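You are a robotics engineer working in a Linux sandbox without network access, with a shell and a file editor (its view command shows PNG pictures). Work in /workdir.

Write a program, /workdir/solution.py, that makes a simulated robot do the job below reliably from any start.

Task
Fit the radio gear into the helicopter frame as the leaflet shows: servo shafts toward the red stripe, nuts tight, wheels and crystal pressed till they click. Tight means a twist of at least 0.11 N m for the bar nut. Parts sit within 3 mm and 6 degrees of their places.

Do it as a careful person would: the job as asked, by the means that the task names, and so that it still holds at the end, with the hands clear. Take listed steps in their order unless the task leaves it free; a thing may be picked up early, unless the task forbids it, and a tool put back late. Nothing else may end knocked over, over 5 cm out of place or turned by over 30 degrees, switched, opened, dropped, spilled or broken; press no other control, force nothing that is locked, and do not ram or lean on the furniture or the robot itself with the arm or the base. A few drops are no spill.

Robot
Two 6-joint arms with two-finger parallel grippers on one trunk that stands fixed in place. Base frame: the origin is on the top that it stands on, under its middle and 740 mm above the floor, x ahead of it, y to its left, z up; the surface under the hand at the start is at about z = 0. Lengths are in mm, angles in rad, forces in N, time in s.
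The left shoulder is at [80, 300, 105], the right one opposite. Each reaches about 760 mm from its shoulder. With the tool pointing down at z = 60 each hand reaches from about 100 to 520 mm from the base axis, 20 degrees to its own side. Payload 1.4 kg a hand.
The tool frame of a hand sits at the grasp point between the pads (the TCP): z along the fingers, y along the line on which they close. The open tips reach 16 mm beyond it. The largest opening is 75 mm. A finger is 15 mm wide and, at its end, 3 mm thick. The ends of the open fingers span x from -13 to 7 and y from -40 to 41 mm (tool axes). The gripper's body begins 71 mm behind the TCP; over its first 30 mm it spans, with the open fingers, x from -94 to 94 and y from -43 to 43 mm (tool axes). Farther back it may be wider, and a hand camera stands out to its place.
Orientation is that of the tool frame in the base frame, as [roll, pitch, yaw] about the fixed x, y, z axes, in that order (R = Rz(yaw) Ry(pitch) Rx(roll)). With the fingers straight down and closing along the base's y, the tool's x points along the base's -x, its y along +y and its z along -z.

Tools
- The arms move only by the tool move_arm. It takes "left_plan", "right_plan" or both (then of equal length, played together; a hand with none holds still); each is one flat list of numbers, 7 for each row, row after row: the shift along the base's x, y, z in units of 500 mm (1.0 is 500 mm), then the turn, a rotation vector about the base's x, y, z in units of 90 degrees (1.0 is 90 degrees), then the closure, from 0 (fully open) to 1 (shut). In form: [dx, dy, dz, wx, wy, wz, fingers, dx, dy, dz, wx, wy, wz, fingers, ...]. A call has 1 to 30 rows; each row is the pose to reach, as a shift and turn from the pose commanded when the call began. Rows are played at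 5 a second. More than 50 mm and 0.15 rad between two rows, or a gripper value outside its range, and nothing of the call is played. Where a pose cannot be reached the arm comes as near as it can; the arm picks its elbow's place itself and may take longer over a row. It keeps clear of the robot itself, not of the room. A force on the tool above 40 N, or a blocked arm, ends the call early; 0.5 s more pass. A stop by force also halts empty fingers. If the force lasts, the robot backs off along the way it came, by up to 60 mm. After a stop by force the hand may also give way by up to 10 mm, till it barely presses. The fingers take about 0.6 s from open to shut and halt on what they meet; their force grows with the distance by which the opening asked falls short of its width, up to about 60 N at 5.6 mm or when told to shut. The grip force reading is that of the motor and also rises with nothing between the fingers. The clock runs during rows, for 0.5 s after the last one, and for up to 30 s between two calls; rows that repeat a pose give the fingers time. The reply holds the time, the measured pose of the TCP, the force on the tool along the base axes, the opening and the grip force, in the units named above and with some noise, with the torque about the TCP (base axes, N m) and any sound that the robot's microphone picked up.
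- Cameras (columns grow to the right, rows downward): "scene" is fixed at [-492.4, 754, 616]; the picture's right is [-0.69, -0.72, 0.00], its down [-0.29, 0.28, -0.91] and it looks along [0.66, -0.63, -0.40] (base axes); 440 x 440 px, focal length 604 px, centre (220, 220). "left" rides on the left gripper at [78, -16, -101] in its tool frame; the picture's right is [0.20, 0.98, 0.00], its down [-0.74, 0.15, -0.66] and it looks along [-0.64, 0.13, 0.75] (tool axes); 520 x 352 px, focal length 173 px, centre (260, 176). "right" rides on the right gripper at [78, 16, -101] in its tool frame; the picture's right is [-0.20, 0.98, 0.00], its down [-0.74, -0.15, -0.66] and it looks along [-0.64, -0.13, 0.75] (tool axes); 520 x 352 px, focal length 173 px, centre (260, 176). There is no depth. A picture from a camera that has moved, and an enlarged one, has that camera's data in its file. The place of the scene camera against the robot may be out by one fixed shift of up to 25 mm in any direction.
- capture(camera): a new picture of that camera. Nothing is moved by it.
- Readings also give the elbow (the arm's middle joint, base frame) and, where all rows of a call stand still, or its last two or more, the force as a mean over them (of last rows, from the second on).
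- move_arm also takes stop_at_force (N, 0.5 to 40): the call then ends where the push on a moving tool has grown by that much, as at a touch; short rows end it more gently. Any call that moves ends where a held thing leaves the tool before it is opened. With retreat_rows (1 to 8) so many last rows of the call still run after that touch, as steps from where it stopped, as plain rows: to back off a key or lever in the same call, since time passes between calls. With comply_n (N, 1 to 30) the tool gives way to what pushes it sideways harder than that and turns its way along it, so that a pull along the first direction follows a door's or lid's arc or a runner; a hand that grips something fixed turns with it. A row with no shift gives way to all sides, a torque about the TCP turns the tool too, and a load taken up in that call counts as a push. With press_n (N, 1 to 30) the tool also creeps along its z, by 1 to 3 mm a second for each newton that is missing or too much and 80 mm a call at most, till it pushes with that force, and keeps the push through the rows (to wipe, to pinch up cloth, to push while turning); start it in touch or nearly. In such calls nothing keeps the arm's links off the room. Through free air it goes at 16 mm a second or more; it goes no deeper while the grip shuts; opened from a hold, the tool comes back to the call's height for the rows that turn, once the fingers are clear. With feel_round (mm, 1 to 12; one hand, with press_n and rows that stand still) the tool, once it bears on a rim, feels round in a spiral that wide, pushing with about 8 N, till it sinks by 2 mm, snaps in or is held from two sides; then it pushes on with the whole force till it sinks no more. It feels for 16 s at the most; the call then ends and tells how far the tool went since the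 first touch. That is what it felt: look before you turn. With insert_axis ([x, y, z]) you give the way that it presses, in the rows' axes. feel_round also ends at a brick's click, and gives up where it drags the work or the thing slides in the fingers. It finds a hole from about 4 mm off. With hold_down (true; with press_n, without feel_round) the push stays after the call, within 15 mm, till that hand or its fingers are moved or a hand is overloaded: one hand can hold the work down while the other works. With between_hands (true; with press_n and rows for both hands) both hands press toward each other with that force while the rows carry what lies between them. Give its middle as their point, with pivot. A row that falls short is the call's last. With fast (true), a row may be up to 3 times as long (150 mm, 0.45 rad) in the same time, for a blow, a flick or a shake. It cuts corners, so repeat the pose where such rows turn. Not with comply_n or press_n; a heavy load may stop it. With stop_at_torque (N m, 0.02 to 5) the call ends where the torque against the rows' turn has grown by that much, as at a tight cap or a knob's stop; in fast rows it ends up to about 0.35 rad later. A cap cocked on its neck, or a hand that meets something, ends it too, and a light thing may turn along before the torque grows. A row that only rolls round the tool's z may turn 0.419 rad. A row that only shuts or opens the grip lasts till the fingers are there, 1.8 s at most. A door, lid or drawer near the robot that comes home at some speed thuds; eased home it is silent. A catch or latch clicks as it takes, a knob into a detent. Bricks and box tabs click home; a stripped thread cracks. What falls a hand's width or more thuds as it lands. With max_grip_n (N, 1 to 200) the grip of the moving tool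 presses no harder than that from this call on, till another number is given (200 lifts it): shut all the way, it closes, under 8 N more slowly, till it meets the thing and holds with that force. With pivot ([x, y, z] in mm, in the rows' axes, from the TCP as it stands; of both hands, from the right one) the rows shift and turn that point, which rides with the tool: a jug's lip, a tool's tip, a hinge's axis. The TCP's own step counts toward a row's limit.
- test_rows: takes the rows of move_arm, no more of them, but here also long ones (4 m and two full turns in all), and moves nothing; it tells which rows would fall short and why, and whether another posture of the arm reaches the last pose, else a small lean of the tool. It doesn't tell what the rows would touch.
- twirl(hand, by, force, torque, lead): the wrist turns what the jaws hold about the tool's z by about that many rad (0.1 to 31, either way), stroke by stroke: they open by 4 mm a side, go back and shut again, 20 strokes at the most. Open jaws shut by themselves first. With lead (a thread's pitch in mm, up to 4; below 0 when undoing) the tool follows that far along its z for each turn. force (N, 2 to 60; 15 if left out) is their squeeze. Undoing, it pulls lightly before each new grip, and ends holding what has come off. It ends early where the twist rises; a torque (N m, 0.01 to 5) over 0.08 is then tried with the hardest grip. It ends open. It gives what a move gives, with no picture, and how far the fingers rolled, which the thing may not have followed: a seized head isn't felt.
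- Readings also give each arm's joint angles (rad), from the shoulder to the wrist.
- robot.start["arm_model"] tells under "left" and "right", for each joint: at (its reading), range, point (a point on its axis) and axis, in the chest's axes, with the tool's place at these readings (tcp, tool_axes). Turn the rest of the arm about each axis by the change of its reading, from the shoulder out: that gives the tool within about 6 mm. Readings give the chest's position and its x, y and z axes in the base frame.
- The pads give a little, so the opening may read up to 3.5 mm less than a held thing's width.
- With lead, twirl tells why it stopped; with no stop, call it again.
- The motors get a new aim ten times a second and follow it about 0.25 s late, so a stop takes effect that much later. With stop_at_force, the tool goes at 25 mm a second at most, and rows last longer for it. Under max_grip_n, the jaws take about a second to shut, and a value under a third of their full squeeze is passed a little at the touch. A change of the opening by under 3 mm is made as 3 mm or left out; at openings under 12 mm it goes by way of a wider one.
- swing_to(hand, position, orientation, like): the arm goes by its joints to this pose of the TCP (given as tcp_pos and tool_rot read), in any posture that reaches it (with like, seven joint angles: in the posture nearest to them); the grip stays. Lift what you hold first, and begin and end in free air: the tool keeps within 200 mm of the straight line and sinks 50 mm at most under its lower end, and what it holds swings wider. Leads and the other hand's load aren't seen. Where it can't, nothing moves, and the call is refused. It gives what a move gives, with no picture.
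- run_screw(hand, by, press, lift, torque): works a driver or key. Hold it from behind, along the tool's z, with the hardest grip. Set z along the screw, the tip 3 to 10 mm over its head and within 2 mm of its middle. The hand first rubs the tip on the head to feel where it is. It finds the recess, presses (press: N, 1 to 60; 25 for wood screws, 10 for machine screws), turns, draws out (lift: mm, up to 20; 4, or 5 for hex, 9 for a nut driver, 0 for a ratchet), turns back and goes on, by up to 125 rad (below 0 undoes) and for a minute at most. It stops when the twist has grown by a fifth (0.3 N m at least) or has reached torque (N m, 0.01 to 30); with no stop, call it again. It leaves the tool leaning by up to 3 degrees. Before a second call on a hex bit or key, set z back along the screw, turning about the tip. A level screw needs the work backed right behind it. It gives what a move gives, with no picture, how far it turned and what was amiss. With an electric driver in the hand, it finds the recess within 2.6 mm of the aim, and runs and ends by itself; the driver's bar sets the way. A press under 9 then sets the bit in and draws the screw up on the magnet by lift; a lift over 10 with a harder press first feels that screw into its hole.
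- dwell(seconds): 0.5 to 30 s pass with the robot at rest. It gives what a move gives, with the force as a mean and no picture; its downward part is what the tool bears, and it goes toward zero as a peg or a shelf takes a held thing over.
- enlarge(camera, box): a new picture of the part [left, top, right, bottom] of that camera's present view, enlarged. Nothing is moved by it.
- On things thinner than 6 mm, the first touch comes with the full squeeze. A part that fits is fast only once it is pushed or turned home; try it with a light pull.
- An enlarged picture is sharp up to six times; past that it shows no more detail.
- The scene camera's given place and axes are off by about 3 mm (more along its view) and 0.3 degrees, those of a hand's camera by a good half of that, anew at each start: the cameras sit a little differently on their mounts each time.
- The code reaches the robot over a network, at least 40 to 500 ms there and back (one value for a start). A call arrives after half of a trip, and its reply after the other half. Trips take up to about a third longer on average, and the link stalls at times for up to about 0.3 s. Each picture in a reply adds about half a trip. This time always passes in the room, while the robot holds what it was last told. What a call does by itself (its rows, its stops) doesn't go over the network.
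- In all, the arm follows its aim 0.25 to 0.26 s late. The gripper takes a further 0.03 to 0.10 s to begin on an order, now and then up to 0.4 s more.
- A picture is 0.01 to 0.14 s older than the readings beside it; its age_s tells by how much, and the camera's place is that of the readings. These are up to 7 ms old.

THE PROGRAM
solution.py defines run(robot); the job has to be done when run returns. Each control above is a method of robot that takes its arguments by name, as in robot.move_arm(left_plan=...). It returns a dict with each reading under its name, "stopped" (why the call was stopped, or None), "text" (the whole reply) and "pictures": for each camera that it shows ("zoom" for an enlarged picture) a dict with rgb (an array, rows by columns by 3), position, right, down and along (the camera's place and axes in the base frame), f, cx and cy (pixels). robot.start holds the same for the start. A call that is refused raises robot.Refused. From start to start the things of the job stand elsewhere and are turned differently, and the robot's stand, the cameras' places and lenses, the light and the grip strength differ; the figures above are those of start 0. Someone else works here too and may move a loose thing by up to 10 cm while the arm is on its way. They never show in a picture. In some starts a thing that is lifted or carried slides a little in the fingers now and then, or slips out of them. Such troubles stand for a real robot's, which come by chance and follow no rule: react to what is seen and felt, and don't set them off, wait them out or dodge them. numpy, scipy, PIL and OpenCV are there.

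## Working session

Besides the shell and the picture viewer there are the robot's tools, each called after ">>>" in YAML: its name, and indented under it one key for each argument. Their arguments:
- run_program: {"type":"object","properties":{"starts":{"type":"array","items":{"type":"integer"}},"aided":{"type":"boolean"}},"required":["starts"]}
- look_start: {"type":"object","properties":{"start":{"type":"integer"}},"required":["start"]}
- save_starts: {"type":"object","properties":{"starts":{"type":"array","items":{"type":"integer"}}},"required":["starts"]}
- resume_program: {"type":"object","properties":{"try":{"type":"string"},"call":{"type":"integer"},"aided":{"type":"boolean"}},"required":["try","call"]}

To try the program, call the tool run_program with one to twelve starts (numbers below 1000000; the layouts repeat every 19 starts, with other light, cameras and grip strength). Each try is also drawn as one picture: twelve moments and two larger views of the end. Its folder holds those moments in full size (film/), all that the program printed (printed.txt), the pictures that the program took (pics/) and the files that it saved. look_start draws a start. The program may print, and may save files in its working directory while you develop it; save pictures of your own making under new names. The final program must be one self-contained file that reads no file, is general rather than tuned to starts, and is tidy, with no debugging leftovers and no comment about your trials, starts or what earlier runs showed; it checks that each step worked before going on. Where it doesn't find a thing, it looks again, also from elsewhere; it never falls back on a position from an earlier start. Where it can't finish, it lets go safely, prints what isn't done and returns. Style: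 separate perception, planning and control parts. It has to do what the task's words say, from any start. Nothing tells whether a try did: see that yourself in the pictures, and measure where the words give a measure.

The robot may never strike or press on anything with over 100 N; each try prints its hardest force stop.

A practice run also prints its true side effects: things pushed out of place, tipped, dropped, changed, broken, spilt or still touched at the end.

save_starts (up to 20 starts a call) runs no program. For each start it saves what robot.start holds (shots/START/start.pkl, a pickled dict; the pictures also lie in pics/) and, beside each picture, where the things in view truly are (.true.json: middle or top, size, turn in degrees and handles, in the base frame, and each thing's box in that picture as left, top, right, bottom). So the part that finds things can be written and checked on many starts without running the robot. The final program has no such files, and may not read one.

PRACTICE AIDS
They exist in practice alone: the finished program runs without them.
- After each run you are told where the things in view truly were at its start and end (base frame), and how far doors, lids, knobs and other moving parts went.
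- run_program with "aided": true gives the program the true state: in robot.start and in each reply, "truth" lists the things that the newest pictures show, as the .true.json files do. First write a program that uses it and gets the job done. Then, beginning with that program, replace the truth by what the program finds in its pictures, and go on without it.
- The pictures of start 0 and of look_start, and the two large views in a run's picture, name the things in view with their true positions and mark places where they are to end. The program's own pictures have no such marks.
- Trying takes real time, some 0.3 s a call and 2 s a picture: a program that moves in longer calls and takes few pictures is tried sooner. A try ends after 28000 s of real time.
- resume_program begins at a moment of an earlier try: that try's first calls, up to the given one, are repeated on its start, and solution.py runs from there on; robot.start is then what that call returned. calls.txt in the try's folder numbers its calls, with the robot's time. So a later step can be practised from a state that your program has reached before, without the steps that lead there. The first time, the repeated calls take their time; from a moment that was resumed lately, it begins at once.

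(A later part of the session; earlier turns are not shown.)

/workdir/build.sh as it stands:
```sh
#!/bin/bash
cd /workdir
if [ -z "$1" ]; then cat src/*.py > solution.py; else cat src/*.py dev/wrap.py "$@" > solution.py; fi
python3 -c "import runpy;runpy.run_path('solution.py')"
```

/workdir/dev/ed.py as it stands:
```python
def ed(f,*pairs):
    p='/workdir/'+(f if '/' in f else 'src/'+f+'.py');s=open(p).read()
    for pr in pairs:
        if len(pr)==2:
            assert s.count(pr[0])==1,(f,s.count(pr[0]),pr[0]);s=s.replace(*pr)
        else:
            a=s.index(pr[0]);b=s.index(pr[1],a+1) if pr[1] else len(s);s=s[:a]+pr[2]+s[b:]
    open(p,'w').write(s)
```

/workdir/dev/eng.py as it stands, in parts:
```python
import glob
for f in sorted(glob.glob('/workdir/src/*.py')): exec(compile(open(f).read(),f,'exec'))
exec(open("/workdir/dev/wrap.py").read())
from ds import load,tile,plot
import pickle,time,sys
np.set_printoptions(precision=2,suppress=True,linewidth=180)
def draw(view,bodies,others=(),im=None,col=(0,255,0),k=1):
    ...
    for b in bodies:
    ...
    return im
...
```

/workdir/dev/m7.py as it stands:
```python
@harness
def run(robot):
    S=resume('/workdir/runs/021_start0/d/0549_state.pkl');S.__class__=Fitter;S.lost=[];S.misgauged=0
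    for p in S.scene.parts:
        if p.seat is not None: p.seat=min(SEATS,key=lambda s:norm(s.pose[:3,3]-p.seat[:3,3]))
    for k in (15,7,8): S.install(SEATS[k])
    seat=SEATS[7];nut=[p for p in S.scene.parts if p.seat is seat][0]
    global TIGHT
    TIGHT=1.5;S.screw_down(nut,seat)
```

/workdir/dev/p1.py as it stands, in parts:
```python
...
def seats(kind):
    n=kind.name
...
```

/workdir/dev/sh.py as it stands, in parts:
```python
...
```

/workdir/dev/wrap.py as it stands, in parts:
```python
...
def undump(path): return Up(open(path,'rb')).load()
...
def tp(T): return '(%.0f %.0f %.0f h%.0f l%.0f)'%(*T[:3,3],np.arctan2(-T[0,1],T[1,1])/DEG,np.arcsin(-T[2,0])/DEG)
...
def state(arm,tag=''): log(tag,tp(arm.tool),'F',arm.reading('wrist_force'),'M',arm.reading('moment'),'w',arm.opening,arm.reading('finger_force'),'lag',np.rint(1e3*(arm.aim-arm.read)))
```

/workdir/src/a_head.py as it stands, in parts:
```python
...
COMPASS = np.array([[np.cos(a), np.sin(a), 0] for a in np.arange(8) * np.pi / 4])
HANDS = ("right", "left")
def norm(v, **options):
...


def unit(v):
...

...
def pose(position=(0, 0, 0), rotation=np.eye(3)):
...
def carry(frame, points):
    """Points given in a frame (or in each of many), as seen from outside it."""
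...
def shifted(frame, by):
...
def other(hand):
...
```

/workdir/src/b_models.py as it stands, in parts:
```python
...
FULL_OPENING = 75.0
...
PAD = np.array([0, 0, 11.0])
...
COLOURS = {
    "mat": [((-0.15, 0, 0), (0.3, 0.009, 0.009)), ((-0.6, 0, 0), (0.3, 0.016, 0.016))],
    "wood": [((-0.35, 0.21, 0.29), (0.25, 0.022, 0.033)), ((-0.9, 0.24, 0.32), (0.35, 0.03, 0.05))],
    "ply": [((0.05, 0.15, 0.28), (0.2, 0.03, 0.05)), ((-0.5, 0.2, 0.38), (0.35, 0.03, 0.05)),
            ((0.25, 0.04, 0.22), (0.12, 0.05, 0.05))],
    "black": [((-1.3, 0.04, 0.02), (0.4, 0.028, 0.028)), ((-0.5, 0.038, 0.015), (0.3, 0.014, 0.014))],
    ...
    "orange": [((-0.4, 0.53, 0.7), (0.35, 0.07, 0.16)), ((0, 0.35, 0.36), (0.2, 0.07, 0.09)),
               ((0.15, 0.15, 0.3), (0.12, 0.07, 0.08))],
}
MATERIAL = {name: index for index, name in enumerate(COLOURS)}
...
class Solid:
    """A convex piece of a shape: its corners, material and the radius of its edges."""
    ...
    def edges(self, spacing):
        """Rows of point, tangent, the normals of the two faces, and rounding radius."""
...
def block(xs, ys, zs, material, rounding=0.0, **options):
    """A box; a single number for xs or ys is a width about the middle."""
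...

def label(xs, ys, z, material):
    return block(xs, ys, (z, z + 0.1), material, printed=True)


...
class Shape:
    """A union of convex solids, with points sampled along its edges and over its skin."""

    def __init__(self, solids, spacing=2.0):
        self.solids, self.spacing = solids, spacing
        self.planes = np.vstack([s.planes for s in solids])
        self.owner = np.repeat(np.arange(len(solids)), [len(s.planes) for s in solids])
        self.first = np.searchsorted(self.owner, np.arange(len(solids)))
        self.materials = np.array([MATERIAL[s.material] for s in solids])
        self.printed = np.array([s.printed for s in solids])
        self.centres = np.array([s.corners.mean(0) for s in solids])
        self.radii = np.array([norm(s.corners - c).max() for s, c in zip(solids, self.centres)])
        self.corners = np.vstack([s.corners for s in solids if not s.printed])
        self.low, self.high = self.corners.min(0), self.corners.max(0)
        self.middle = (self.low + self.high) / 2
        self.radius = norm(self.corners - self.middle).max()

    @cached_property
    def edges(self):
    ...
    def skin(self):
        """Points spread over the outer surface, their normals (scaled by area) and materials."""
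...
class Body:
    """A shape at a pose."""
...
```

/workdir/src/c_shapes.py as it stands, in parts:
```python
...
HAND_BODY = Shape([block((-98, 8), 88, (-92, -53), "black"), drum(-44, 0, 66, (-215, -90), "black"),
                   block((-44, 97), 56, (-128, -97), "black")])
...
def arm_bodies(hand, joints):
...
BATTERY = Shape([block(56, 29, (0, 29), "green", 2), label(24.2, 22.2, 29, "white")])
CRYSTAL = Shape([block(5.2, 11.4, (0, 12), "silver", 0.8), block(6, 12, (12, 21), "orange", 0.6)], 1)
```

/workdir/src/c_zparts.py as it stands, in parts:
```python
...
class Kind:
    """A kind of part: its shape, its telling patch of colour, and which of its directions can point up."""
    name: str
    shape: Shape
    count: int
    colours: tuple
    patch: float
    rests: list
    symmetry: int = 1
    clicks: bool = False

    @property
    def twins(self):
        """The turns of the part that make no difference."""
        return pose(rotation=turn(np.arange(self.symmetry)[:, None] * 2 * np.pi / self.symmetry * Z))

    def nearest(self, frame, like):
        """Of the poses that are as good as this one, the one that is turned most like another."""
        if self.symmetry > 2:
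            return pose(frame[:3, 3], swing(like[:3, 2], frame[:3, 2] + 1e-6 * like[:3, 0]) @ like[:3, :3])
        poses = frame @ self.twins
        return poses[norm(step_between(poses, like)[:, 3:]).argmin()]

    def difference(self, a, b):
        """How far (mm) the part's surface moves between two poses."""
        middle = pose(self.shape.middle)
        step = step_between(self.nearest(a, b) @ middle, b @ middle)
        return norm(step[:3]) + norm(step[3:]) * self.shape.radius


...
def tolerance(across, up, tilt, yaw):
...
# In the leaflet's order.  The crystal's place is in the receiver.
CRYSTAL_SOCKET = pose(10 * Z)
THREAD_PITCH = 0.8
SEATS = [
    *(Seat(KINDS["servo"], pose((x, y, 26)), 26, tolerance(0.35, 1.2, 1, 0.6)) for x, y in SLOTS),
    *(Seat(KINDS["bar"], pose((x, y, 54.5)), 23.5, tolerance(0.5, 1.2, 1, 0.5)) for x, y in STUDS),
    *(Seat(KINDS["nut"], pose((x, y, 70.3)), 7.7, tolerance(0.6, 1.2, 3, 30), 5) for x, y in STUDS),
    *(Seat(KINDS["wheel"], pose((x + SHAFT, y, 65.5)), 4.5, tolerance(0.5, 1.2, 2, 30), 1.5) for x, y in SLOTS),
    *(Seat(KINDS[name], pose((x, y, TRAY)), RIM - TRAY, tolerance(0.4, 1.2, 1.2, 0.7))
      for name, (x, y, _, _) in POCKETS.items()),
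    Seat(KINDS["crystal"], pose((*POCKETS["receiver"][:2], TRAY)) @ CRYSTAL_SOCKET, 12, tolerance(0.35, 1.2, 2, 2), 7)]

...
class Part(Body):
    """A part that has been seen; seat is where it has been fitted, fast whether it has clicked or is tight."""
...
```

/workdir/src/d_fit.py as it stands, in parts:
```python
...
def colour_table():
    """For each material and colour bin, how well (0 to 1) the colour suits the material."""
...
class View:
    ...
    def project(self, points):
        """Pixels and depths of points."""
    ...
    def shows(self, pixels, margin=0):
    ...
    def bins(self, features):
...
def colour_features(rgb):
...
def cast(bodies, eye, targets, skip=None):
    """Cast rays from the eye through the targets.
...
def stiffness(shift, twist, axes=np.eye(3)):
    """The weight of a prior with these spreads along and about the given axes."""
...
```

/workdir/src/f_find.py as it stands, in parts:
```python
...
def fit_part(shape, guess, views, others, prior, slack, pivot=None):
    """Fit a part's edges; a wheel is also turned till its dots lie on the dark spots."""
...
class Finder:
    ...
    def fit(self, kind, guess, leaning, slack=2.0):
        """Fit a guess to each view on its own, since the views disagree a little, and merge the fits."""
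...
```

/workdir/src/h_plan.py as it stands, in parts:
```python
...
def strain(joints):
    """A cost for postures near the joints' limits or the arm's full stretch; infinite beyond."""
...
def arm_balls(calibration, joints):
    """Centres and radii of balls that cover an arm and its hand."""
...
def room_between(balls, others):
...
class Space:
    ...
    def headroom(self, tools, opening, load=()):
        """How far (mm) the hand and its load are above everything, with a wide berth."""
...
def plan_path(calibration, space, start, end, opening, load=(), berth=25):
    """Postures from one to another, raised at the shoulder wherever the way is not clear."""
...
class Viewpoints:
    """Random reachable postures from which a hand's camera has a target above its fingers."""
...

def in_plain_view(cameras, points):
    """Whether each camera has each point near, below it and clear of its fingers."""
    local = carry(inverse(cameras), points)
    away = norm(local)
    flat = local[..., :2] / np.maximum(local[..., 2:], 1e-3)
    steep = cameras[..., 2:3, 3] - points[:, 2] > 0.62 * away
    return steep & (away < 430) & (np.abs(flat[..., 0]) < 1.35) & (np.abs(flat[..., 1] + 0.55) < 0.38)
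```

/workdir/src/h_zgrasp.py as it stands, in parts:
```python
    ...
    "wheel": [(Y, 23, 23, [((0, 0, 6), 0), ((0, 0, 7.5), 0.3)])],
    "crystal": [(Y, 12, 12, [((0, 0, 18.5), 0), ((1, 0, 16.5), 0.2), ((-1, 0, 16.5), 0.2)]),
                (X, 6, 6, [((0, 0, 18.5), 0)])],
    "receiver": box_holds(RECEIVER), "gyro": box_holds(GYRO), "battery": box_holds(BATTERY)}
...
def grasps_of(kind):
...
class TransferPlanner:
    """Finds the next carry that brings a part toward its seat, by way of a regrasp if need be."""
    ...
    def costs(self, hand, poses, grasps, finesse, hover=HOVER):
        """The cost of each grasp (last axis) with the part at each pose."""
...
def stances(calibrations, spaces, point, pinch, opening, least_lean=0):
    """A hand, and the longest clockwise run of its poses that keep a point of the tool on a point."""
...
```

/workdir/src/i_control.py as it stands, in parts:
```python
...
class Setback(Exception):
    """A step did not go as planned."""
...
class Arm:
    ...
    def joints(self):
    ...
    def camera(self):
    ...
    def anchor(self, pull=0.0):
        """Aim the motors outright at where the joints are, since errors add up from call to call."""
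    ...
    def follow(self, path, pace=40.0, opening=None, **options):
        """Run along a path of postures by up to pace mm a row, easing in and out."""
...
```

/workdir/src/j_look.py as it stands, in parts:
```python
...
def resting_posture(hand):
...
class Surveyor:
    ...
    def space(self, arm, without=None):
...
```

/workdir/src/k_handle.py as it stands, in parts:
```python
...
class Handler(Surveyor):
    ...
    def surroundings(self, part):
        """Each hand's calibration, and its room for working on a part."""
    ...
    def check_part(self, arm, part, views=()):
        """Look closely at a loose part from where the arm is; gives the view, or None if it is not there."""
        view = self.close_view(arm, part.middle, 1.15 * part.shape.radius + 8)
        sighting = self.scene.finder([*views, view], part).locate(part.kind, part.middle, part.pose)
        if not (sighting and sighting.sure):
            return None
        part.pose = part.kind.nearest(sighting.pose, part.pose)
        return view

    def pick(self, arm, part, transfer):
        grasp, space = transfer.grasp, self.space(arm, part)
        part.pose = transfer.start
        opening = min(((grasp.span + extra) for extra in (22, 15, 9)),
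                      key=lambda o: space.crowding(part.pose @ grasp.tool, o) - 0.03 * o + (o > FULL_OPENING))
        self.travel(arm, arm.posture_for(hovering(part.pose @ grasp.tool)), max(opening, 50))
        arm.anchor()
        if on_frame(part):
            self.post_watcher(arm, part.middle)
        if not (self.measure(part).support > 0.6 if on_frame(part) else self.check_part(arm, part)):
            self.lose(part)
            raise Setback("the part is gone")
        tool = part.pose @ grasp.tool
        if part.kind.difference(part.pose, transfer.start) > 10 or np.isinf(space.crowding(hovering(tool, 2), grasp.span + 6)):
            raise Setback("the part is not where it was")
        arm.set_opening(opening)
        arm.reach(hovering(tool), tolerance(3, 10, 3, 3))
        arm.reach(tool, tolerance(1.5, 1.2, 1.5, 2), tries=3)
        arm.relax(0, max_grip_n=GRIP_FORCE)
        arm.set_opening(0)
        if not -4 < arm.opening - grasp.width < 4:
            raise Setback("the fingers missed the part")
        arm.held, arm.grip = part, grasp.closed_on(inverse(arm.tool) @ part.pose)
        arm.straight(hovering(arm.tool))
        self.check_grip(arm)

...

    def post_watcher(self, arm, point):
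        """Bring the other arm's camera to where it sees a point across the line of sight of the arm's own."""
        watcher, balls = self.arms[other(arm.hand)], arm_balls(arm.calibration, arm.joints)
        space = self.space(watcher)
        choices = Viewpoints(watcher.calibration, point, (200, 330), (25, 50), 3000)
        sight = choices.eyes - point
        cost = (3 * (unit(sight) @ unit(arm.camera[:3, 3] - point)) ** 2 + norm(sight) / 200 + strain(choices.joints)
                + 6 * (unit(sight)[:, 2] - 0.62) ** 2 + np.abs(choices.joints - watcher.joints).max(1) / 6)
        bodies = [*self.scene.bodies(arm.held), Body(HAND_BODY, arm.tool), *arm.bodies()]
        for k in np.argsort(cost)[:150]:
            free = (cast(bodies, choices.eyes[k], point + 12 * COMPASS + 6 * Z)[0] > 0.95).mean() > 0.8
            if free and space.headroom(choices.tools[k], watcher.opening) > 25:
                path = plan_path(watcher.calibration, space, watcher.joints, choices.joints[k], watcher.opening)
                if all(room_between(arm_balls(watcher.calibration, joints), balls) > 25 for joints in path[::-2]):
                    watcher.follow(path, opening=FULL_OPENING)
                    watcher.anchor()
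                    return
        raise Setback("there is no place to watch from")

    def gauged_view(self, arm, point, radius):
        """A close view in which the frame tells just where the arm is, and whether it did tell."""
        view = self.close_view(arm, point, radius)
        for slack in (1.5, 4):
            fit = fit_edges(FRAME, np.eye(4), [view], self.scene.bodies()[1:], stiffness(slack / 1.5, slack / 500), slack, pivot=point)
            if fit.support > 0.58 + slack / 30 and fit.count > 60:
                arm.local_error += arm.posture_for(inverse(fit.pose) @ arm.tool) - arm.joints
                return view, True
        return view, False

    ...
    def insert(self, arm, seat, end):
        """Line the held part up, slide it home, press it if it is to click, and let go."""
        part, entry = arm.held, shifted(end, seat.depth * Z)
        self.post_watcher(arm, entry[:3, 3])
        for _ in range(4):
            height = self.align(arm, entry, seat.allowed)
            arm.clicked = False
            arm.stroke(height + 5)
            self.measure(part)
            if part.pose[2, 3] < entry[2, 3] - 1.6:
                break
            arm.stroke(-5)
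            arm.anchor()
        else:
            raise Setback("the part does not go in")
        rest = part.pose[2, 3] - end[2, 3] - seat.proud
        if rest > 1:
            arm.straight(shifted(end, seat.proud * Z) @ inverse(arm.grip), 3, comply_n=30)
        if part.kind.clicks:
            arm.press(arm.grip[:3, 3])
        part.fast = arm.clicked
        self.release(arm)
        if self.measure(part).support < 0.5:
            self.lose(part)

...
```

```bash
cd /workdir && cat > lg2 <<'EOF'
#!/bin/bash
/workdir/lg $1 | grep -v -e gauge -e glide | awk '/ twist /{n++; if(n%2==0) t=t" "sprintf("%d",50*(p+$4)); p=$4; next} {if(t!=""){print "twists:" t; t=""} print}' | cut -c1-${W:-330}
EOF
chmod +x lg2; ./lg2
```

```text
[550 1284s] plan crystal ('left', False, (4.89), [1.0, 0.0, 16.5], 12, '(-15 172 29 h-18 l43)', '(-152 0 36 h180 l-40)', '(-140.9 0.0 12.2 y180.0 t4.8)')
[554 1295s] locate crystal 1 (-4.2 169.7 15.1 y-18.7 t87.7) sup 0.55 agr 0.63 sh 1.00 m 0.46 False
[554 1295s] * lose
[554 1295s] SETBACK the part is gone ['install', 'supply', 'deliver', 'pick']
[554 1295s] * recover
[558 1303s] * seek
[562 1307s] locate crystal 1 (-4.9 168.6 15.0 y-18.5 t87.7) sup 0.75 agr 0.83 sh 1.00 m 1.34 True
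[562 1307s] plan crystal ('left', False, (6.39), [1.0, 0.0, 16.5], 12, '(-16 172 29 h-19 l43)', '(-152 0 36 h180 l-40)', '(-140.9 0.0 12.2 y180.0 t4.8)')
[565 1316s] locate crystal 1 (-5.3 167.8 15.1 y-18.6 t87.7) sup 0.52 agr 0.56 sh 1.00 m 0.37 False
[565 1316s] * lose
[565 1316s] SETBACK the part is gone ['install', 'supply', 'deliver', 'pick']
[565 1316s] * recover
[569 1324s] * seek
[572 1327s] locate crystal 1 (-4.6 169.0 15.0 y-19.0 t87.7) sup 0.76 agr 0.82 sh 1.00 m 1.22 True
[573 1327s] plan crystal ('left', False, (7.89), [1.0, 0.0, 16.5], 12, '(-16 173 29 h-19 l43)', '(-152 0 36 h180 l-40)', '(-140.9 0.0 12.2 y180.0 t4.8)')
[576 1334s] locate crystal 1 (-4.4 167.7 15.1 y-19.1 t87.7) sup 0.57 agr 0.69 sh 1.00 m 0.55 True
[584 1355s] track crystal 1 (6.7 164.4 44.5 y-10.9 t88.5) 0.68 52 moved 2.04
[584 1355s] grip crystal w 11.2 [ 0.7 -0. 1.7 0.1 -1. -0.3]
[587 1364s] track crystal 1 (-145.6 6.2 41.4 y179.9 t7.5) 0.91 52 moved 3.54
[587 1364s] grip crystal w 11.2 [-0.8 -0.3 -2.9 -0.3 -2.2 0.2]
[587 1364s] * set_down
[589 1371s] stroke 6.7 (-154 -1 35 h180 l-43) F [-2.2 1.7 4.3] M [0. 0.09 0.01] w 11.2 28.3 lag [ 2. 20. -1. 1. 4. 2.]
[589 1371s] * release
[593 1376s] locate crystal 1 (-141.5 0.2 22.5 y178.9 t0.0) sup 0.78 agr 0.83 sh 1.00 m 0.59 True
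[593 1376s] plan crystal ('left', True, (0.05), [0.0, 0.0, 18.5], 6, '(-141 2 41 h-91 l7)', '(29 65 66 h-90 l8)', '(29.0 64.0 36.1 y0.0 t0.0)')
[596 1383s] locate crystal 1 (-141.3 -1.0 22.6 y178.4 t0.0) sup 0.63 agr 0.81 sh 1.00 m 0.60 True
[602 1396s] track crystal 1 (-141.1 -1.1 45.1 y-1.8 t1.1) 0.66 58 moved 1.37
[602 1396s] grip crystal w 5.4 [ 0.1 -0.2 -1.1 1.1 -0. -0.2]
[605 1400s] track crystal 1 (29.7 64.9 64.6 y-0.3 t1.0) 0.78 58 moved 0.31
[605 1400s] grip crystal w 5.4 [-0. -0.1 -0. 0.6 -0.7 0.1]
[605 1400s] SETBACK there is no place to watch from ['supply', 'deliver', 'insert', 'post_watcher']
[605 1400s] * recover
[607 1406s] * unload
[610 1412s] * set_down
[612 1418s] stroke 7.1 (-270 21 29 h-90 l5) F [-0.6 1.4 4.4] M [-0.01 -0.03 0. ] w 5.4 30.2 lag [ 1. 26. -0. -2. 3. 1.]
[612 1418s] * release
[616 1424s] locate crystal 1 (-268.8 21.1 10.5 y179.3 t0.0) sup 0.55 agr 0.67 sh 1.00 m 0.37 False
[616 1424s] * lose
[616 1424s] * seek
[619 1428s] locate crystal 1 (-269.6 21.7 10.5 y0.6 t0.0) sup 0.66 agr 0.62 sh 1.00 m 0.56 True
[620 1428s] plan crystal ('left', True, (0.07), [0.0, 0.0, 18.5], 12, '(-268 22 29 h-179 l7)', '(28 64 66 h-0 l8)', '(29.0 64.0 36.1 y0.0 t0.0)')
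[623 1435s] locate crystal 1 (-270.8 22.1 10.6 y-0.2 t0.0) sup 0.57 agr 0.59 sh 1.00 m 0.35 False
[623 1435s] * lose
[623 1435s] SETBACK the part is gone ['install', 'supply', 'deliver', 'pick']
[623 1435s] * recover
[625 1439s] * seek
[628 1442s] locate crystal 1 (-269.0 22.0 10.5 y-0.9 t0.0) sup 0.64 agr 0.65 sh 1.00 m 0.56 True
[629 1442s] plan crystal ('left', True, (0.07), [0.0, 0.0, 18.5], 12, '(-270 22 29 h-1 l8)', '(28 64 66 h-0 l8)', '(29.0 64.0 36.1 y0.0 t0.0)')
[632 1452s] locate crystal 1 (-269.4 21.5 10.6 y0.4 t0.0) sup 0.59 agr 0.52 sh 1.00 m 0.31 False
[632 1452s] * lose
[632 1452s] SETBACK the part is gone ['install', 'supply', 'deliver', 'pick']
[632 1452s] * recover
[634 1456s] * seek
[638 1458s] locate crystal 1 (-268.5 22.7 10.5 y-178.0 t0.0) sup 0.64 agr 0.62 sh 1.00 m 0.55 True
[638 1458s] plan crystal ('left', True, (0.1), [0.0, 0.0, 18.5], 6, '(-268 21 29 h-88 l-8)', '(29 65 66 h90 l-7)', '(29.0 64.0 36.1 y180.0 t0.0)')
[641 1466s] locate crystal 1 (-269.4 22.4 10.5 y-0.4 t0.0) sup 0.55 agr 0.78 sh 1.00 m 0.43 True
[647 1479s] track crystal 1 (-269.5 23.5 32.4 y-0.6 t2.4) 0.62 57 moved 1.19
[647 1479s] grip crystal w 5.4 [ 0. 0.1 -0.7 0. 2.1 0.3]
[650 1488s] track crystal 1 (33.1 64.2 65.3 y-179.8 t2.7) 0.63 50 moved 1.6
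[650 1488s] grip crystal w 5.4 [ 0.5 -0.5 -0.8 1.7 -1.9 0.1]
[654 1495s] track crystal 2 (32.5 62.7 65.4 y-179.9 t2.5) 0.61 124 moved 0.51
[658 1502s] track crystal 2 (30.4 65.8 52.7 y-179.9 t1.1) 0.6 125 moved 0.44
[662 1509s] track crystal 2 (31.0 63.3 54.6 y179.9 t1.3) 0.59 126 moved 0.31
[662 1509s] creep [-1.06 0.39 0. ]
[667 1528s] track crystal 2 (29.6 64.0 53.5 y-180.0 t1.6) 0.57 125 moved 0.33
[667 1528s] aligned 5.38
[668 1532s] stroke 10.4 (28 65 73 h90 l-7) F [-1.9 0.7 1. ] M [ 0.01 -0.02 0. ] w 5.4 30.1 lag [ 4. 22. 0. -3. 3. 3.]
[670 1532s] track crystal 2 (28.6 63.9 44.5 y-179.9 t2.0) 0.55 103 moved 0.47
[673 1540s] > move_arm heard: snap
[675 1544s] pressed True
[675 1544s] * release
[679 1549s] track crystal 2 (29.4 63.8 43.6 y-179.3 t4.1) 0.82 178 moved 2.03
[679 1549s] SETBACK a crystal could not be fitted ['run', 'run', 'g', 'install']
[679 1549s] Traceback (most recent call last):
 File "solution.py", line 2594, in run
 try: main(ROB)
 ~~~~^^^^^
 File "solution.py", line 2646, in run
 for k in (15,7,8): S.install(SEATS[k])
 ~~~~~~~~~^^^^^^^^^^
 File "solution.py", line 2581, in g
 r=f(*a,**k);after(r,*a,**k);return r
 File "solution.py", line 2360, in install
 raise Setback(f"a {seat.kind.name} could not be fitted")
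<run_path>.Setback: a crystal could not be fitted

[679 1549s] end
```

```bash
cd /workdir/dev && python3 sh.py 026:554 026:562 026:584 026:587 026:593 026:596 026:602 026:623 026:667 026:679
```

```text
(no output)
```

View /workdir/pics/a.png

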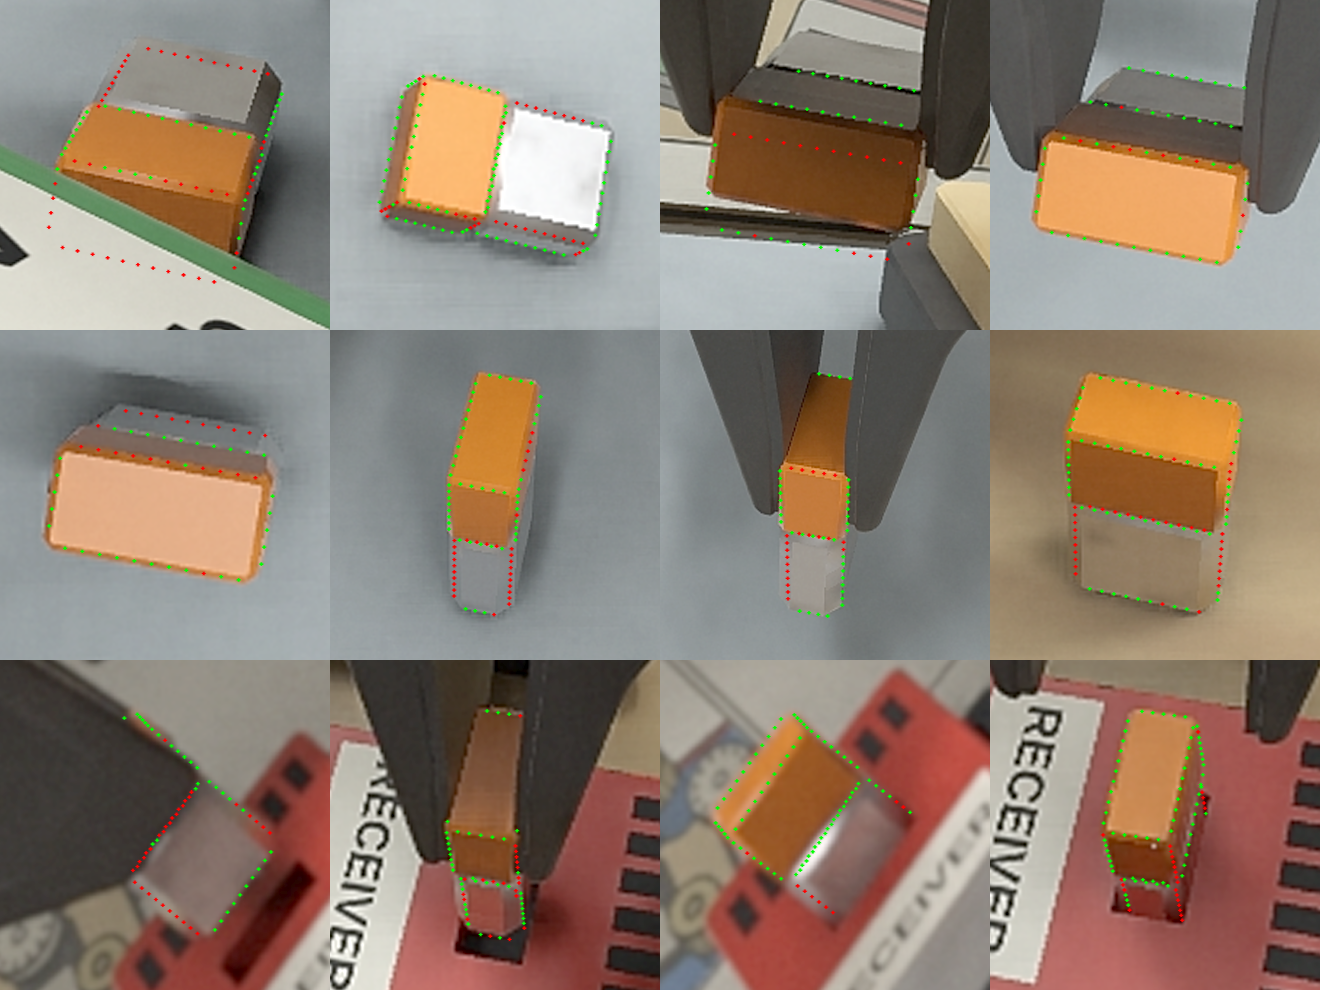

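```bash
cd /workdir && python3 - <<'EOF'
import sys;sys.path.insert(0,'dev')
from ed import ed
ed('b_models',('''    """A union of convex solids, with points sampled along its edges and over its skin."""

    def __init__(self, solids, spacing=2.0):
        self.solids, self.spacing = solids, spacing
''','''    """A union of convex solids, with points sampled along its edges and over its skin.

    A material that mirrors its surroundings counts for little in judging a fit.
    """

    def __init__(self, solids, spacing=2.0, mirror=None):
        self.solids, self.spacing = solids, spacing
        self.trust = np.array([0.25 if name == mirror else 1 for name in COLOURS])
'''),
('def label(','''def can(length, width, chamfer, zs, material):
    """A box with its upright edges cut off."""
    section = [(length / 2, width / 2 - chamfer), (length / 2 - chamfer, width / 2)]
    return Solid(np.array([(a * x, b * y, z) for x, y in section for a in (-1, 1) for b in (-1, 1) for z in zs]), material)


def label('))
ed('d_fit',('information, pull, strengths = np.zeros((6, 6)), np.zeros(6), []','information, pull, strengths, trust = np.zeros((6, 6)), np.zeros(6), [], []'),
('0.55), 1)[~faint])\n','0.55), 1)[~faint])\n                trust += list(shape.trust[edges.inner[~faint]])\n'),
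('float(np.mean(strengths))','np.average(strengths, weights=trust)'))
ed('f_find',('''        return suits @ shows / (shows.sum() + 1e-9), shows''','''        trust = shows * body.shape.trust[material[on]]
        return suits @ trust / (trust.sum() + 1e-9), shows'''))
ed('c_zparts',('pose(10 * Z)','pose(17.4 * Z)'),('CRYSTAL_SOCKET, 12, tolerance(0.35, 1.2, 2, 2), 7)','CRYSTAL_SOCKET, 4.6, tolerance(0.35, 1.2, 2, 2), 1.5)'))
EOF
cd dev; cat > n2.py <<'EOF'
from eng import *
D=[undump(f) for f in sorted(glob.glob('/workdir/runs/026*/d/*_crystal.pkl'))]
for a,b,ch,A,B,rd,zc in [(5.2,11.4,.5,6,12,.6,12),(5.8,11.8,1.4,6,12,.6,12),(6,12,1.5,6,12,.6,12),(6,12,1.5,6,12,.9,12),(6,12,1.5,6.2,12.2,.9,12),(6,12,1.5,6,12,.6,12.3),(6,12,1.5,6,12,.6,11.7),(6,12,1.5,6,12,.3,12)]:
    sh=Shape([can(a,b,ch,(0,zc),'silver'),block(A,B,(zc,21),'orange',rd)],1,'silver');R=[]
    for d in D:
        f=fit_part(sh,d[-1].pose,d[0],d[1],stiffness(1.,.02),.7);R.append(f.support)
    print(a,b,ch,A,B,rd,zc,np.mean(R).round(3),np.sort(R)[:6])
F=[]
for d in D:
  for v in d[0]:
    P=d[-1].pose;pts,n,m=CRYSTAL.skin;w=carry(P,pts);ok=(m==MATERIAL['orange'])&(cast([Body(CRYSTAL,P),*v.blockers],v.eye,w)[0]>.998)&(np.abs(pts[:,1])<5)&((np.abs(pts[:,0])<2)|((pts[:,2]>13.5)&(pts[:,2]<20)))
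    for nn in np.unique(unit(n[ok]).round(),axis=0):
        k=ok&(unit(n)@nn>.9);u=np.rint(v.project(w[k])[0]).astype(int);f=np.median(colour_features(v.rgb[u[:,1],u[:,0]]),0);F.append([*(f-v.mat_colour),colour_table()[MATERIAL['orange'],v.bins(f[None])[0]],unit(v.eye-w[k][0])@P[:3,:3]@nn])
F=np.array(F);print(len(F));print(F[F[:,3]<.5])
EOF
python3 n2.py
```

```text
  File "<stdin>", line 27
    return suits @ trust / (trust.sum() + 1e-9), shows'''))
                                                      ^
SyntaxError: unterminated triple-quoted string literal (detected at line 28)
Traceback (most recent call last):
  File "/workdir/dev/n2.py", line 4, in <module>
    sh=Shape([can(a,b,ch,(0,zc),'silver'),block(A,B,(zc,21),'orange',rd)],1,'silver');R=[]
              ^^^
NameError: name 'can' is not defined
```

```bash
cd /workdir && python3 - <<'EOF'
import sys;sys.path.insert(0,'dev')
from ed import ed
ed('b_models',('over its skin."""\n\n    def __init__(self, solids, spacing=2.0):\n','over its skin.\n\n    A material that mirrors its surroundings counts for little in judging a fit.\n    """\n\n    def __init__(self, solids, spacing=2.0, mirror=None):\n        self.trust = np.array([0.25 if name == mirror else 1 for name in COLOURS])\n'),
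('def label(','''def can(length, width, chamfer, zs, material):
    """A box with its upright edges cut off."""
    section = [(length / 2, width / 2 - chamfer), (length / 2 - chamfer, width / 2)]
    return Solid(np.array([(a * x, b * y, z) for x, y in section for a in (-1, 1) for b in (-1, 1) for z in zs]), material)


def label('''))
ed('d_fit',('information, pull, strengths = np.zeros((6, 6)), np.zeros(6), []','information, pull, strengths, trust = np.zeros((6, 6)), np.zeros(6), [], []'),
('0.55), 1)[~faint])\n','0.55), 1)[~faint])\n                trust += list(shape.trust[edges.inner[~faint]])\n'),
('float(np.mean(strengths))','np.average(strengths, weights=trust)'))
ed('f_find',("        return suits @ shows / (shows.sum() + 1e-9), shows","        trust = shows * body.shape.trust[material[on]]\n        return suits @ trust / (trust.sum() + 1e-9), shows"))
ed('c_zparts',('pose(10 * Z)','pose(17.4 * Z)'),('CRYSTAL_SOCKET, 12, tolerance(0.35, 1.2, 2, 2), 7)','CRYSTAL_SOCKET, 4.6, tolerance(0.35, 1.2, 2, 2), 1.5)'))
EOF
cd dev; python3 n2.py
```

```text
5.2 11.4 0.5 6 12 0.6 12 0.689 [0.53 0.53 0.55 0.57 0.57 0.6 ]
5.8 11.8 1.4 6 12 0.6 12 0.702 [0.53 0.53 0.58 0.59 0.6  0.6 ]
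6 12 1.5 6 12 0.6 12 0.705 [0.52 0.53 0.58 0.6  0.6  0.62]
6 12 1.5 6 12 0.9 12 0.68 [0.5  0.54 0.54 0.55 0.56 0.61]
6 12 1.5 6.2 12.2 0.9 12 0.679 [0.49 0.52 0.55 0.57 0.58 0.58]
6 12 1.5 6 12 0.6 12.3 0.694 [0.52 0.53 0.55 0.56 0.58 0.59]
6 12 1.5 6 12 0.6 11.7 0.696 [0.54 0.55 0.59 0.59 0.59 0.6 ]
6 12 1.5 6 12 0.3 12 0.689 [0.53 0.53 0.58 0.59 0.59 0.61]
49
[[-0.47  0.07  0.45  0.13  0.88]
 [ 0.29  0.06  0.1   0.05  0.89]
 [-0.98  0.27  0.17  0.09  0.26]
 [-0.6   0.3   0.14  0.39  0.14]
 [-1.03  0.16  0.11  0.02  0.11]
 [-1.12  0.26  0.17  0.05  0.12]
 [-1.72  0.32  0.28  0.12  0.42]]
```

```bash
cd /workdir && python3 - <<'EOF'
import sys;sys.path.insert(0,'dev')
from ed import ed
ed('c_shapes',('block(5.2, 11.4, (0, 12), "silver", 0.8), block(6, 12, (12, 21), "orange", 0.6)], 1)','can(6, 12, 1.5, (0, 12), "silver"), block(6, 12, (12, 21), "orange", 0.6)], 1, mirror="silver")'))
ed('b_models',('((0.15, 0.15, 0.3), (0.12, 0.07, 0.08))],','((0.15, 0.15, 0.3), (0.12, 0.07, 0.08)), ((-1.7, 0.38, 0.34), (0.22, 0.06, 0.08))],'))
ed('h_zgrasp',('[((0, 0, 18.5), 0), ((1, 0, 16.5), 0.2), ((-1, 0, 16.5), 0.2)]','[((0, 0, 17), 0), ((1, 0, 16.5), 0.2), ((-1, 0, 16.5), 0.2)]'),('(X, 6, 6, [((0, 0, 18.5), 0)])','(X, 6, 6, [((0, 0, 17), 0.1)])'))
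ed('h_plan',('def in_plain_view','''def way_to_watch(calibration, start, space, point, other_eye, other_balls, bodies):
    """A path to where a hand's camera sees a point across the other camera's line of sight, or None."""
    choices = Viewpoints(calibration, point, (200, 400), (18, 55), 5000)
    sight = choices.eyes - point
    cost = (3 * (unit(sight) @ unit(other_eye - point)) ** 2 + norm(sight) / 200 + strain(choices.joints)
            + 6 * (unit(sight)[:, 2] - 0.62) ** 2 + np.abs(choices.joints - start).max(1) / 6)
    hidden = np.mean([cast(bodies, spot, choices.eyes)[0] < 1 for spot in point + 10 * COMPASS + 4 * Z], 0)
    cost += 6 * hidden
    apart = (norm(choices.tools[:, None, :3, 3] - other_balls[0]) - other_balls[1]).min(1) > 70
    for k in [k for k in np.argsort(cost) if apart[k] and hidden[k] < 0.5][:200]:
        if room_between(arm_balls(calibration, choices.joints[k]), other_balls) > 25 and space.headroom(choices.tools[k], FULL_OPENING) > 25:
            path = plan_path(calibration, space, start, choices.joints[k], FULL_OPENING)
            if all(room_between(arm_balls(calibration, joints), other_balls) > 25 for joints in path[::-2]):
                return path
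    return None


def in_plain_view'''))
ed('k_handle',('    def post_watcher','    def gauged_view','''    def post_watcher(self, arm, part, point):
        """Bring the other arm's camera to where it sees a point, for a second view of a part."""
        watcher = self.arms[other(arm.hand)]
        bodies = [*self.scene.bodies(part), Body(HAND_BODY, arm.tool), *arm.bodies()]
        path = way_to_watch(watcher.calibration, watcher.joints, self.space(watcher, part), point,
                            arm.camera[:3, 3], arm_balls(arm.calibration, arm.joints), bodies)
        if path is None:
            raise Setback("there is no place to watch from")
        watcher.follow(path, opening=FULL_OPENING)
        watcher.anchor()

'''),('self.post_watcher(arm, part.middle)','self.post_watcher(arm, part, carry(part.pose, grasp.contact) + 5 * Z)'),('self.post_watcher(arm, entry[:3, 3])','self.post_watcher(arm, part, entry[:3, 3])'),
('        if not (sighting and sighting.sure):\n            return None\n','        if not (sighting and (sighting.sure or sighting.likely and part.kind.difference(sighting.pose, part.pose) < 6)):\n            return None\n'))
ed('f_find',('    @property\n    def sure','    @property\n    def likely(self):\n        return self.shown > 0.4 and min(self.support, self.agreement) > 0.4 and self.support + self.agreement > 1\n\n    @property\n    def sure'))
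ed('dev/m7.py',('(15,7,8)','(7,8)'))
EOF
cat > dev/p2.py <<'EOF'
from eng import *
for r in sys.argv[1:]:
    S=undump(sorted(glob.glob(f'/workdir/runs/{r}/d/*state.pkl'))[-1]);S.__class__=Fitter;S.scene.parts=[];out=[]
    for a in S.arms.values(): a.local_error=np.zeros(6);a.held=None
    for seat in SEATS:
        part=Part(seat.kind.shape,seat.pose,seat.kind);C,Sp=S.surroundings(part);P=TransferPlanner(part,C,Sp);G=grasps_of(seat.kind);seats=seat.pose@seat.kind.twins
        opts=sorted([(c+2*G[k].cost,h,seats[t]@G[k].tool) for h in HANDS for (t,k),c in np.ndenumerate(P.costs(h,seats[:,None],G,1.,seat.depth+16)) if np.isfinite(c)],key=lambda o:o[0])
        ok=0;use=[o for o in opts if o[0]<opts[0][0]+2];use=use[::max(1,len(use)//5)][:5];t0=time.time()
        for c,h,T in use:
            T=shifted(T,(seat.depth+16)*Z);q=C[h].joints(T);w=other(h)
            ok+=way_to_watch(C[w],resting_posture(w),Sp[w],seat.pose[:3,3]+seat.depth*Z,(T@C[h].mount)[:3,3],arm_balls(C[h],q),[*S.scene.bodies(),Body(HAND_BODY,T)]+[Body(b.shape,C[h].base@b.pose) for b in arm_bodies(h,q)]) is not None
        out.append('%s %.1f%s %d/%d'%(seat.kind.name[:3],opts[0][0],opts[0][1][0],ok,len(use)));S.scene.parts.append(part)
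        if seat.kind.name=='nut': h,T=stances(C,Sp,seat.pose[:3,3]+7*Z,PAD,30);out[-1]+=' [%s %d %s]'%(h,len(T),tp(T[0]))
    print(r,' | '.join(out),time.time()-t0)
EOF
cd dev; python3 p2.py 014_start0 014_start9 014_start16 013_start10; cd ..; ./build.sh dev/m7.py
```

```text
014_start0 ser 0.6l 5/5 | ser 0.8l 5/5 | ser 0.9r 5/5 | ser 0.6r 5/5 | bar 0.8r 5/5 | bar 0.7l 5/5 | nut 0.4r 5/5 [right 25 (29 -63 88 h114 l20)] | nut 0.2l 5/5 [right 30 (-27 -60 88 h150 l5)] | whe 0.0l 5/5 | whe 0.3l 5/5 | whe 0.3r 5/5 | whe 0.0r 5/5 | rec 0.4l 5/5 | gyr 0.4l 5/5 | bat 0.3l 5/5 | cry 0.1l 5/5 0.286548376083374
014_start9 ser 0.9l 5/5 | ser 1.1l 5/5 | ser 1.9r 5/5 | ser 1.0r 5/5 | bar 1.4l 5/5 | bar 0.8l 5/5 | nut 0.6l 5/5 [left 23 (22 -63 86 h30 l35)] | nut 0.3l 5/5 [left 26 (-31 -62 88 h36 l20)] | whe 0.3l 5/5 | whe 0.4l 5/5 | whe 0.5r 5/5 | whe 0.4r 5/5 | rec 0.5l 5/5 | gyr 0.4l 5/5 | bat 0.3l 5/5 | cry 0.2l 5/5 0.2935366630554199
014_start16 ser 0.6l 5/5 | ser 0.6l 5/5 | ser 0.7l 5/5 | ser 0.9l 5/5 | bar 0.6l 5/5 | bar 0.5l 5/5 | nut 0.2l 5/5 [left 28 (26 -62 88 h54 l10)] | nut 0.0l 5/5 [left 30 (-28 -60 88 h84 l-0)] | whe 0.0l 5/5 | whe 0.1l 5/5 | whe 0.2l 5/5 | whe 0.2l 5/5 | rec 0.4l 5/5 | gyr 0.4l 5/5 | bat 0.3l 5/5 | cry 0.0l 5/5 0.35895586013793945
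013_start10 ser 0.5l 5/5 | ser 0.5l 5/5 | ser 0.6l 5/5 | ser 0.6l 5/5 | bar 0.6l 5/5 | bar 0.5l 5/5 | nut 0.1l 5/5 [left 30 (28 -61 88 h96 l5)] | nut 0.0l 5/5 [left 30 (-28 -60 88 h102 l-0)] | whe 0.0l 5/5 | whe 0.0l 5/5 | whe 0.0l 5/5 | whe 0.0l 5/5 | rec 0.4l 5/5 | gyr 0.4l 5/5 | bat 0.3l 5/5 | cry 0.1l 5/5 0.3506462574005127
```

>>> resume_program:
  try: "021_start0"
  call: 549

```text
start 0: the program ran to its end; ended at 2198 s after 433 calls; force stops 0; side effects: none; picture: runs/027_start0/film.png
truly, at the start (base frame, mm): servo middle [410.0, -132.0, 34.0], turned -90.0 degrees; servo middle [437.0, -197.0, 34.0], turned -63.0 degrees; servo middle [309.0, -137.0, 34.0], turned -57.0 degrees; servo middle [320.0, -192.0, 34.0], turned -90.0 degrees; clamp bar middle [255.0, 63.0, 20.0], turned -90.0 degrees; clamp bar middle [163.0, 70.0, 20.0], turned 92.0 degrees; flight battery middle [235.0, 282.0, 27.0], turned -23.0 degrees; silver gyro middle [410.0, 278.0, 29.0], turned -90.0 degrees; red receiver middle [301.0, 262.0, 23.0], turned 167.0 degrees; bar nut middle [255.0, -57.0, 18.0], turned -90.0 degrees; bar nut middle [201.0, -104.0, 18.0], turned 119.0 degrees; servo wheel middle [250.0, -112.0, 17.0], turned -90.0 degrees; servo wheel middle [250.0, -167.0, 17.0], turned -90.0 degrees; servo wheel middle [148.0, -126.0, 5.0], turned 153.0 degrees; servo wheel middle [105.0, -38.0, 5.0], turned 30.0 degrees; receiver crystal middle [376.0, 237.0, 15.0], turned -108.0 degrees
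truly, at the end (base frame, mm): servo middle [380.0, -12.0, 48.0], turned -91.0 degrees; servo middle [380.0, 28.0, 48.0], turned -90.0 degrees; servo middle [380.0, 68.0, 48.0], turned -91.0 degrees; servo middle [315.0, -159.0, 22.0], turned 4.0 degrees; clamp bar middle [408.0, 8.0, 63.0], turned -90.0 degrees; clamp bar middle [353.0, 8.0, 62.0], turned 89.0 degrees; flight battery middle [310.0, 256.0, 27.0], turned -42.0 degrees; silver gyro middle [352.0, 132.0, 43.0], turned -90.0 degrees; red receiver middle [409.0, 132.0, 37.0], turned -90.0 degrees; bar nut middle [353.0, 8.0, 76.0], turned -143.0 degrees; bar nut middle [201.0, -104.0, 18.0], turned 119.0 degrees; servo wheel middle [250.0, -112.0, 17.0], turned -90.0 degrees; servo wheel middle [250.0, -167.0, 17.0], turned -90.0 degrees; servo wheel middle [148.0, -126.0, 5.0], turned 153.0 degrees; servo wheel middle [389.0, 68.0, 70.0], turned -124.0 degrees; receiver crystal middle [377.0, 237.0, 15.0], turned -108.0 degrees
^^^^^^^^^^^^^^^
  File "solution.py", line 1758, in play
    self.note(reply)
    ~~~~~~~~~^^^^^^^
  File "solution.py", line 1739, in note
    raise Setback(reply["stopped"])
<run_path>.Setback: stopped in row 3 (right hand): the held thing left the tool; the commanded pose is now the measured one
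```

```bash
cd /workdir && W=900 ./lg2
```

```text
[550 1284s] plan nut ('left', True, (0.16), [0.0, 0.0, 6.0], 17.7, '(-126 -126 29 h-150 l-8)', '(-29 -61 87 h-150 l-7)', '(-27.5 -60.0 70.3 y-150.0 t0.0)')
[550 1284s] plan nut ('left', True, (0.16), [0.0, 0.0, 6.0], 17.7, '(-178 -171 29 h39 l-8)', '(-29 -61 87 h-150 l-7)', '(-27.5 -60.0 70.3 y-150.0 t0.0)')
[554 1298s] locate nut 1 (-124.6 -125.1 17.8 y-150.4 t0.0) sup 0.80 agr 0.73 sh 1.00 m 1.28 True
[562 1318s] track nut 1 (-124.8 -126.0 44.4 y-150.4 t0.7) 0.79 66 moved 1.79
[562 1318s] grip nut w 15.8 [-1.6 0.1 -0.5 0.4 0.6 0. ]
[565 1323s] track nut 1 (-26.4 -58.3 112.9 y-150.0 t2.6) 0.8 64 moved 0.18
[565 1323s] grip nut w 15.8 [ 0.1 -0. -0.1 0.1 0.1 0. ]
[569 1329s] track nut 2 (-26.1 -58.0 113.6 y-149.9 t2.7) 0.78 91 moved 0.84
[573 1336s] track nut 2 (-28.2 -58.7 79.0 y-149.9 t0.4) 0.73 86 moved 0.13
[577 1343s] track nut 2 (-27.8 -60.3 84.0 y-150.1 t0.9) 0.74 87 moved 0.12
[577 1343s] aligned 6.02
[578 1347s] stroke 11.0 (-28 -61 92 h-150 l-7) F [-1.7 1.9 1.5] M [0.04 0.01 0. ] w 15.8 25.8 lag [-0. 21. 2. -3. 3. 0.]
[580 1347s] track nut 2 (-27.3 -59.7 75.2 y-150.1 t0.5) 0.74 83 moved 0.12
[580 1347s] * release
[584 1352s] track nut 2 (-27.1 -59.8 75.0 y-150.4 t1.5) 0.79 199 moved 0.47
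[584 1352s] * screw_down
[584 1352s] stance right 30 (-27 -60 88 h150 l5)
twists: -2 0 1 0 0 3 5 1 3 1 1 3 4 4 1 2 5 2 6 6 5 6 6 2 5 2 4 2 6 2 3 0 1 5 4 6 4 3 4 5 2 2 2 6 1 2 6 4 3 8 10 18 28
[772 1787s] * inspect
[774 1790s] track nut 1 (-27.4 -60.2 71.0 y-0.1 t0.5) 0.8 99 moved 0.86
[774 1790s] INSTALLED nut ['(-27.4 -60.2 71.0 y0.0 t0.5)']
[774 1790s] plan wheel ('left', True, (0.08), [0.0, 0.0, 6.0], 23, '(-131 -181 29 h-174 l-8)', '(9 1 82 h75 l-7)', '(9.1 0.0 65.5 y75.0 t0.0)')
[774 1790s] plan wheel ('left', True, (1.03), [0.0, 0.0, 6.0], 23, '(-129 -235 29 h48 l-7)', '(9 1 82 h75 l-7)', '(9.1 0.0 65.5 y75.0 t0.0)')
[774 1790s] plan wheel ('left', True, (0.05), [0.0, 0.0, 6.0], 23, '(-276 -108 17 h-131 l-8)', '(9 1 82 h75 l-7)', '(9.1 0.0 65.5 y75.0 t0.0)')
[774 1790s] plan wheel ('left', True, (0.05), [0.0, 0.0, 6.0], 23, '(-233 -196 17 h180 l-7)', '(9 1 82 h75 l-7)', '(9.1 0.0 65.5 y75.0 t0.0)')
[778 1803s] locate wheel 1 (-275.9 -105.9 4.5 y-114.5 t0.0) sup 0.87 agr 0.87 sh 1.00 m 1.94 True
[787 1827s] track wheel 1 (-276.5 -105.8 32.1 y-119.8 t0.9) 0.85 135 moved 1.28
[787 1827s] grip wheel w 22.3 [-0.9 0.2 -0.6 0.5 0.6 0.1]
[791 1838s] track wheel 1 (12.2 1.3 88.3 y86.5 t0.8) 0.8 139 moved 0.51
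[791 1838s] grip wheel w 22.3 [ 0.2 -0.1 -0.4 0. -0.2 -0. ]
[795 1844s] track wheel 2 (11.2 -0.3 89.4 y86.0 t1.0) 0.69 238 moved 0.88
[799 1852s] track wheel 2 (10.6 1.7 73.1 y86.0 t0.7) 0.74 232 moved 0.29
[803 1859s] track wheel 2 (10.8 0.4 74.8 y85.9 t0.9) 0.73 237 moved 0.34
[803 1859s] creep [-1.33 -0.63 0. ]
[808 1883s] track wheel 2 (10.0 0.0 74.9 y85.8 t0.9) 0.74 238 moved 0.06
[808 1883s] aligned 4.87
[809 1887s] stroke 9.9 (10 1 84 h75 l-7) F [-0.7 0. 0.2] M [0.01 0.03 0.01] w 22.3 29.5 lag [ 1. 21. 2. -4. 2. 3.]
[811 1887s] track wheel 2 (9.2 0.0 67.1 y85.8 t0.6) 0.74 238 moved 0.41
[813 1894s] > move_arm heard: snap
[815 1898s] pressed True
[815 1898s] * release
[819 1902s] track wheel 2 (9.1 -0.3 65.7 y86.0 t2.4) 0.77 304 moved 2.49
[819 1902s] INSTALLED wheel ['(9.1 -0.3 65.7 y74.6 t2.4)']
[819 1902s] * screw_down
[819 1902s] stance right 30 (-27 -60 88 h150 l5)
twists: -1 3 0 3 1 3 1 0 1 1 3 2 4 2 43 52 39 17 17 60 44 27 2 56 47 24 3 58 21 9 56 42 19 13 61 42 18 10 56 41 15 17 34 11 34 56 32 5 41 53 31 2 45 55 31 0 47 26 1 58 48 27 7 64 46 21 5 58 42
[982 2198s] > move_arm stopped in row 3 (right hand): the held thing left the tool; the commanded pose is now the measured one
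[982 2198s] SETBACK stopped in row 3 (right hand): the held thing left the tool; the commanded pose is now the measured one ['felt_turn', 'sweep', 'play', 'note']
[982 2198s] Traceback (most recent call last):
 File "solution.py", line 2619, in run
 try: main(ROB)
 ~~~~^^^^^
 File "solution.py", line 2674, in run
 TIGHT=1.5;S.screw_down(nut,seat)
 ~~~~~~~~~~~~^^^^^^^^^^
 File "solution.py", line 2647, in g
 pre(*a,**k);return f(*a,**k)
 ~^^^^^^^^
 File "solution.py", line 2525, in screw_down
 for (reached, twist), idle in zip(self.felt_turn(arm, stroke, axis), friction):
 ~~~^^^^^^^^^^^^^^^^^^^^^^^^^^^^^^^^^^^^^^^^^^^^^
 File "solution.py", line 2539, in felt_turn
 arm.sweep(tools[index - 2:index + 1])
 ~~~~~~~~~^^^^^^^^^^^^^^^^^^^^^^^^^^^^
 File "solution.py", line 1867, in sweep
 self.play([self.aim_for(joints, way) + self.effort(-push * Z, TIP, joints) for joints, way in zip(path, ways)])
 ~~~~~~~~~^^^^^^^^^^^^^^^^^^^^^^^^^^^^^^^^^^^^^^^^^^^^^^^^^^^^^^^^^^^^^^^^^^^^^^^^^^^^^^^^^^^^^^^^^^^^^^^^^^^^^^
 File "solution.py", line 1758, in play
 self.note(reply)
 ~~~~~~~~~^^^^^^^
 File "solution.py", line 1739, in note
 raise Setback(reply["stopped"])
<run_path>.Setback: stopped in row 3 (right hand): the held thing left the tool; the commanded pose is now the measured one

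[982 2198s] end
```

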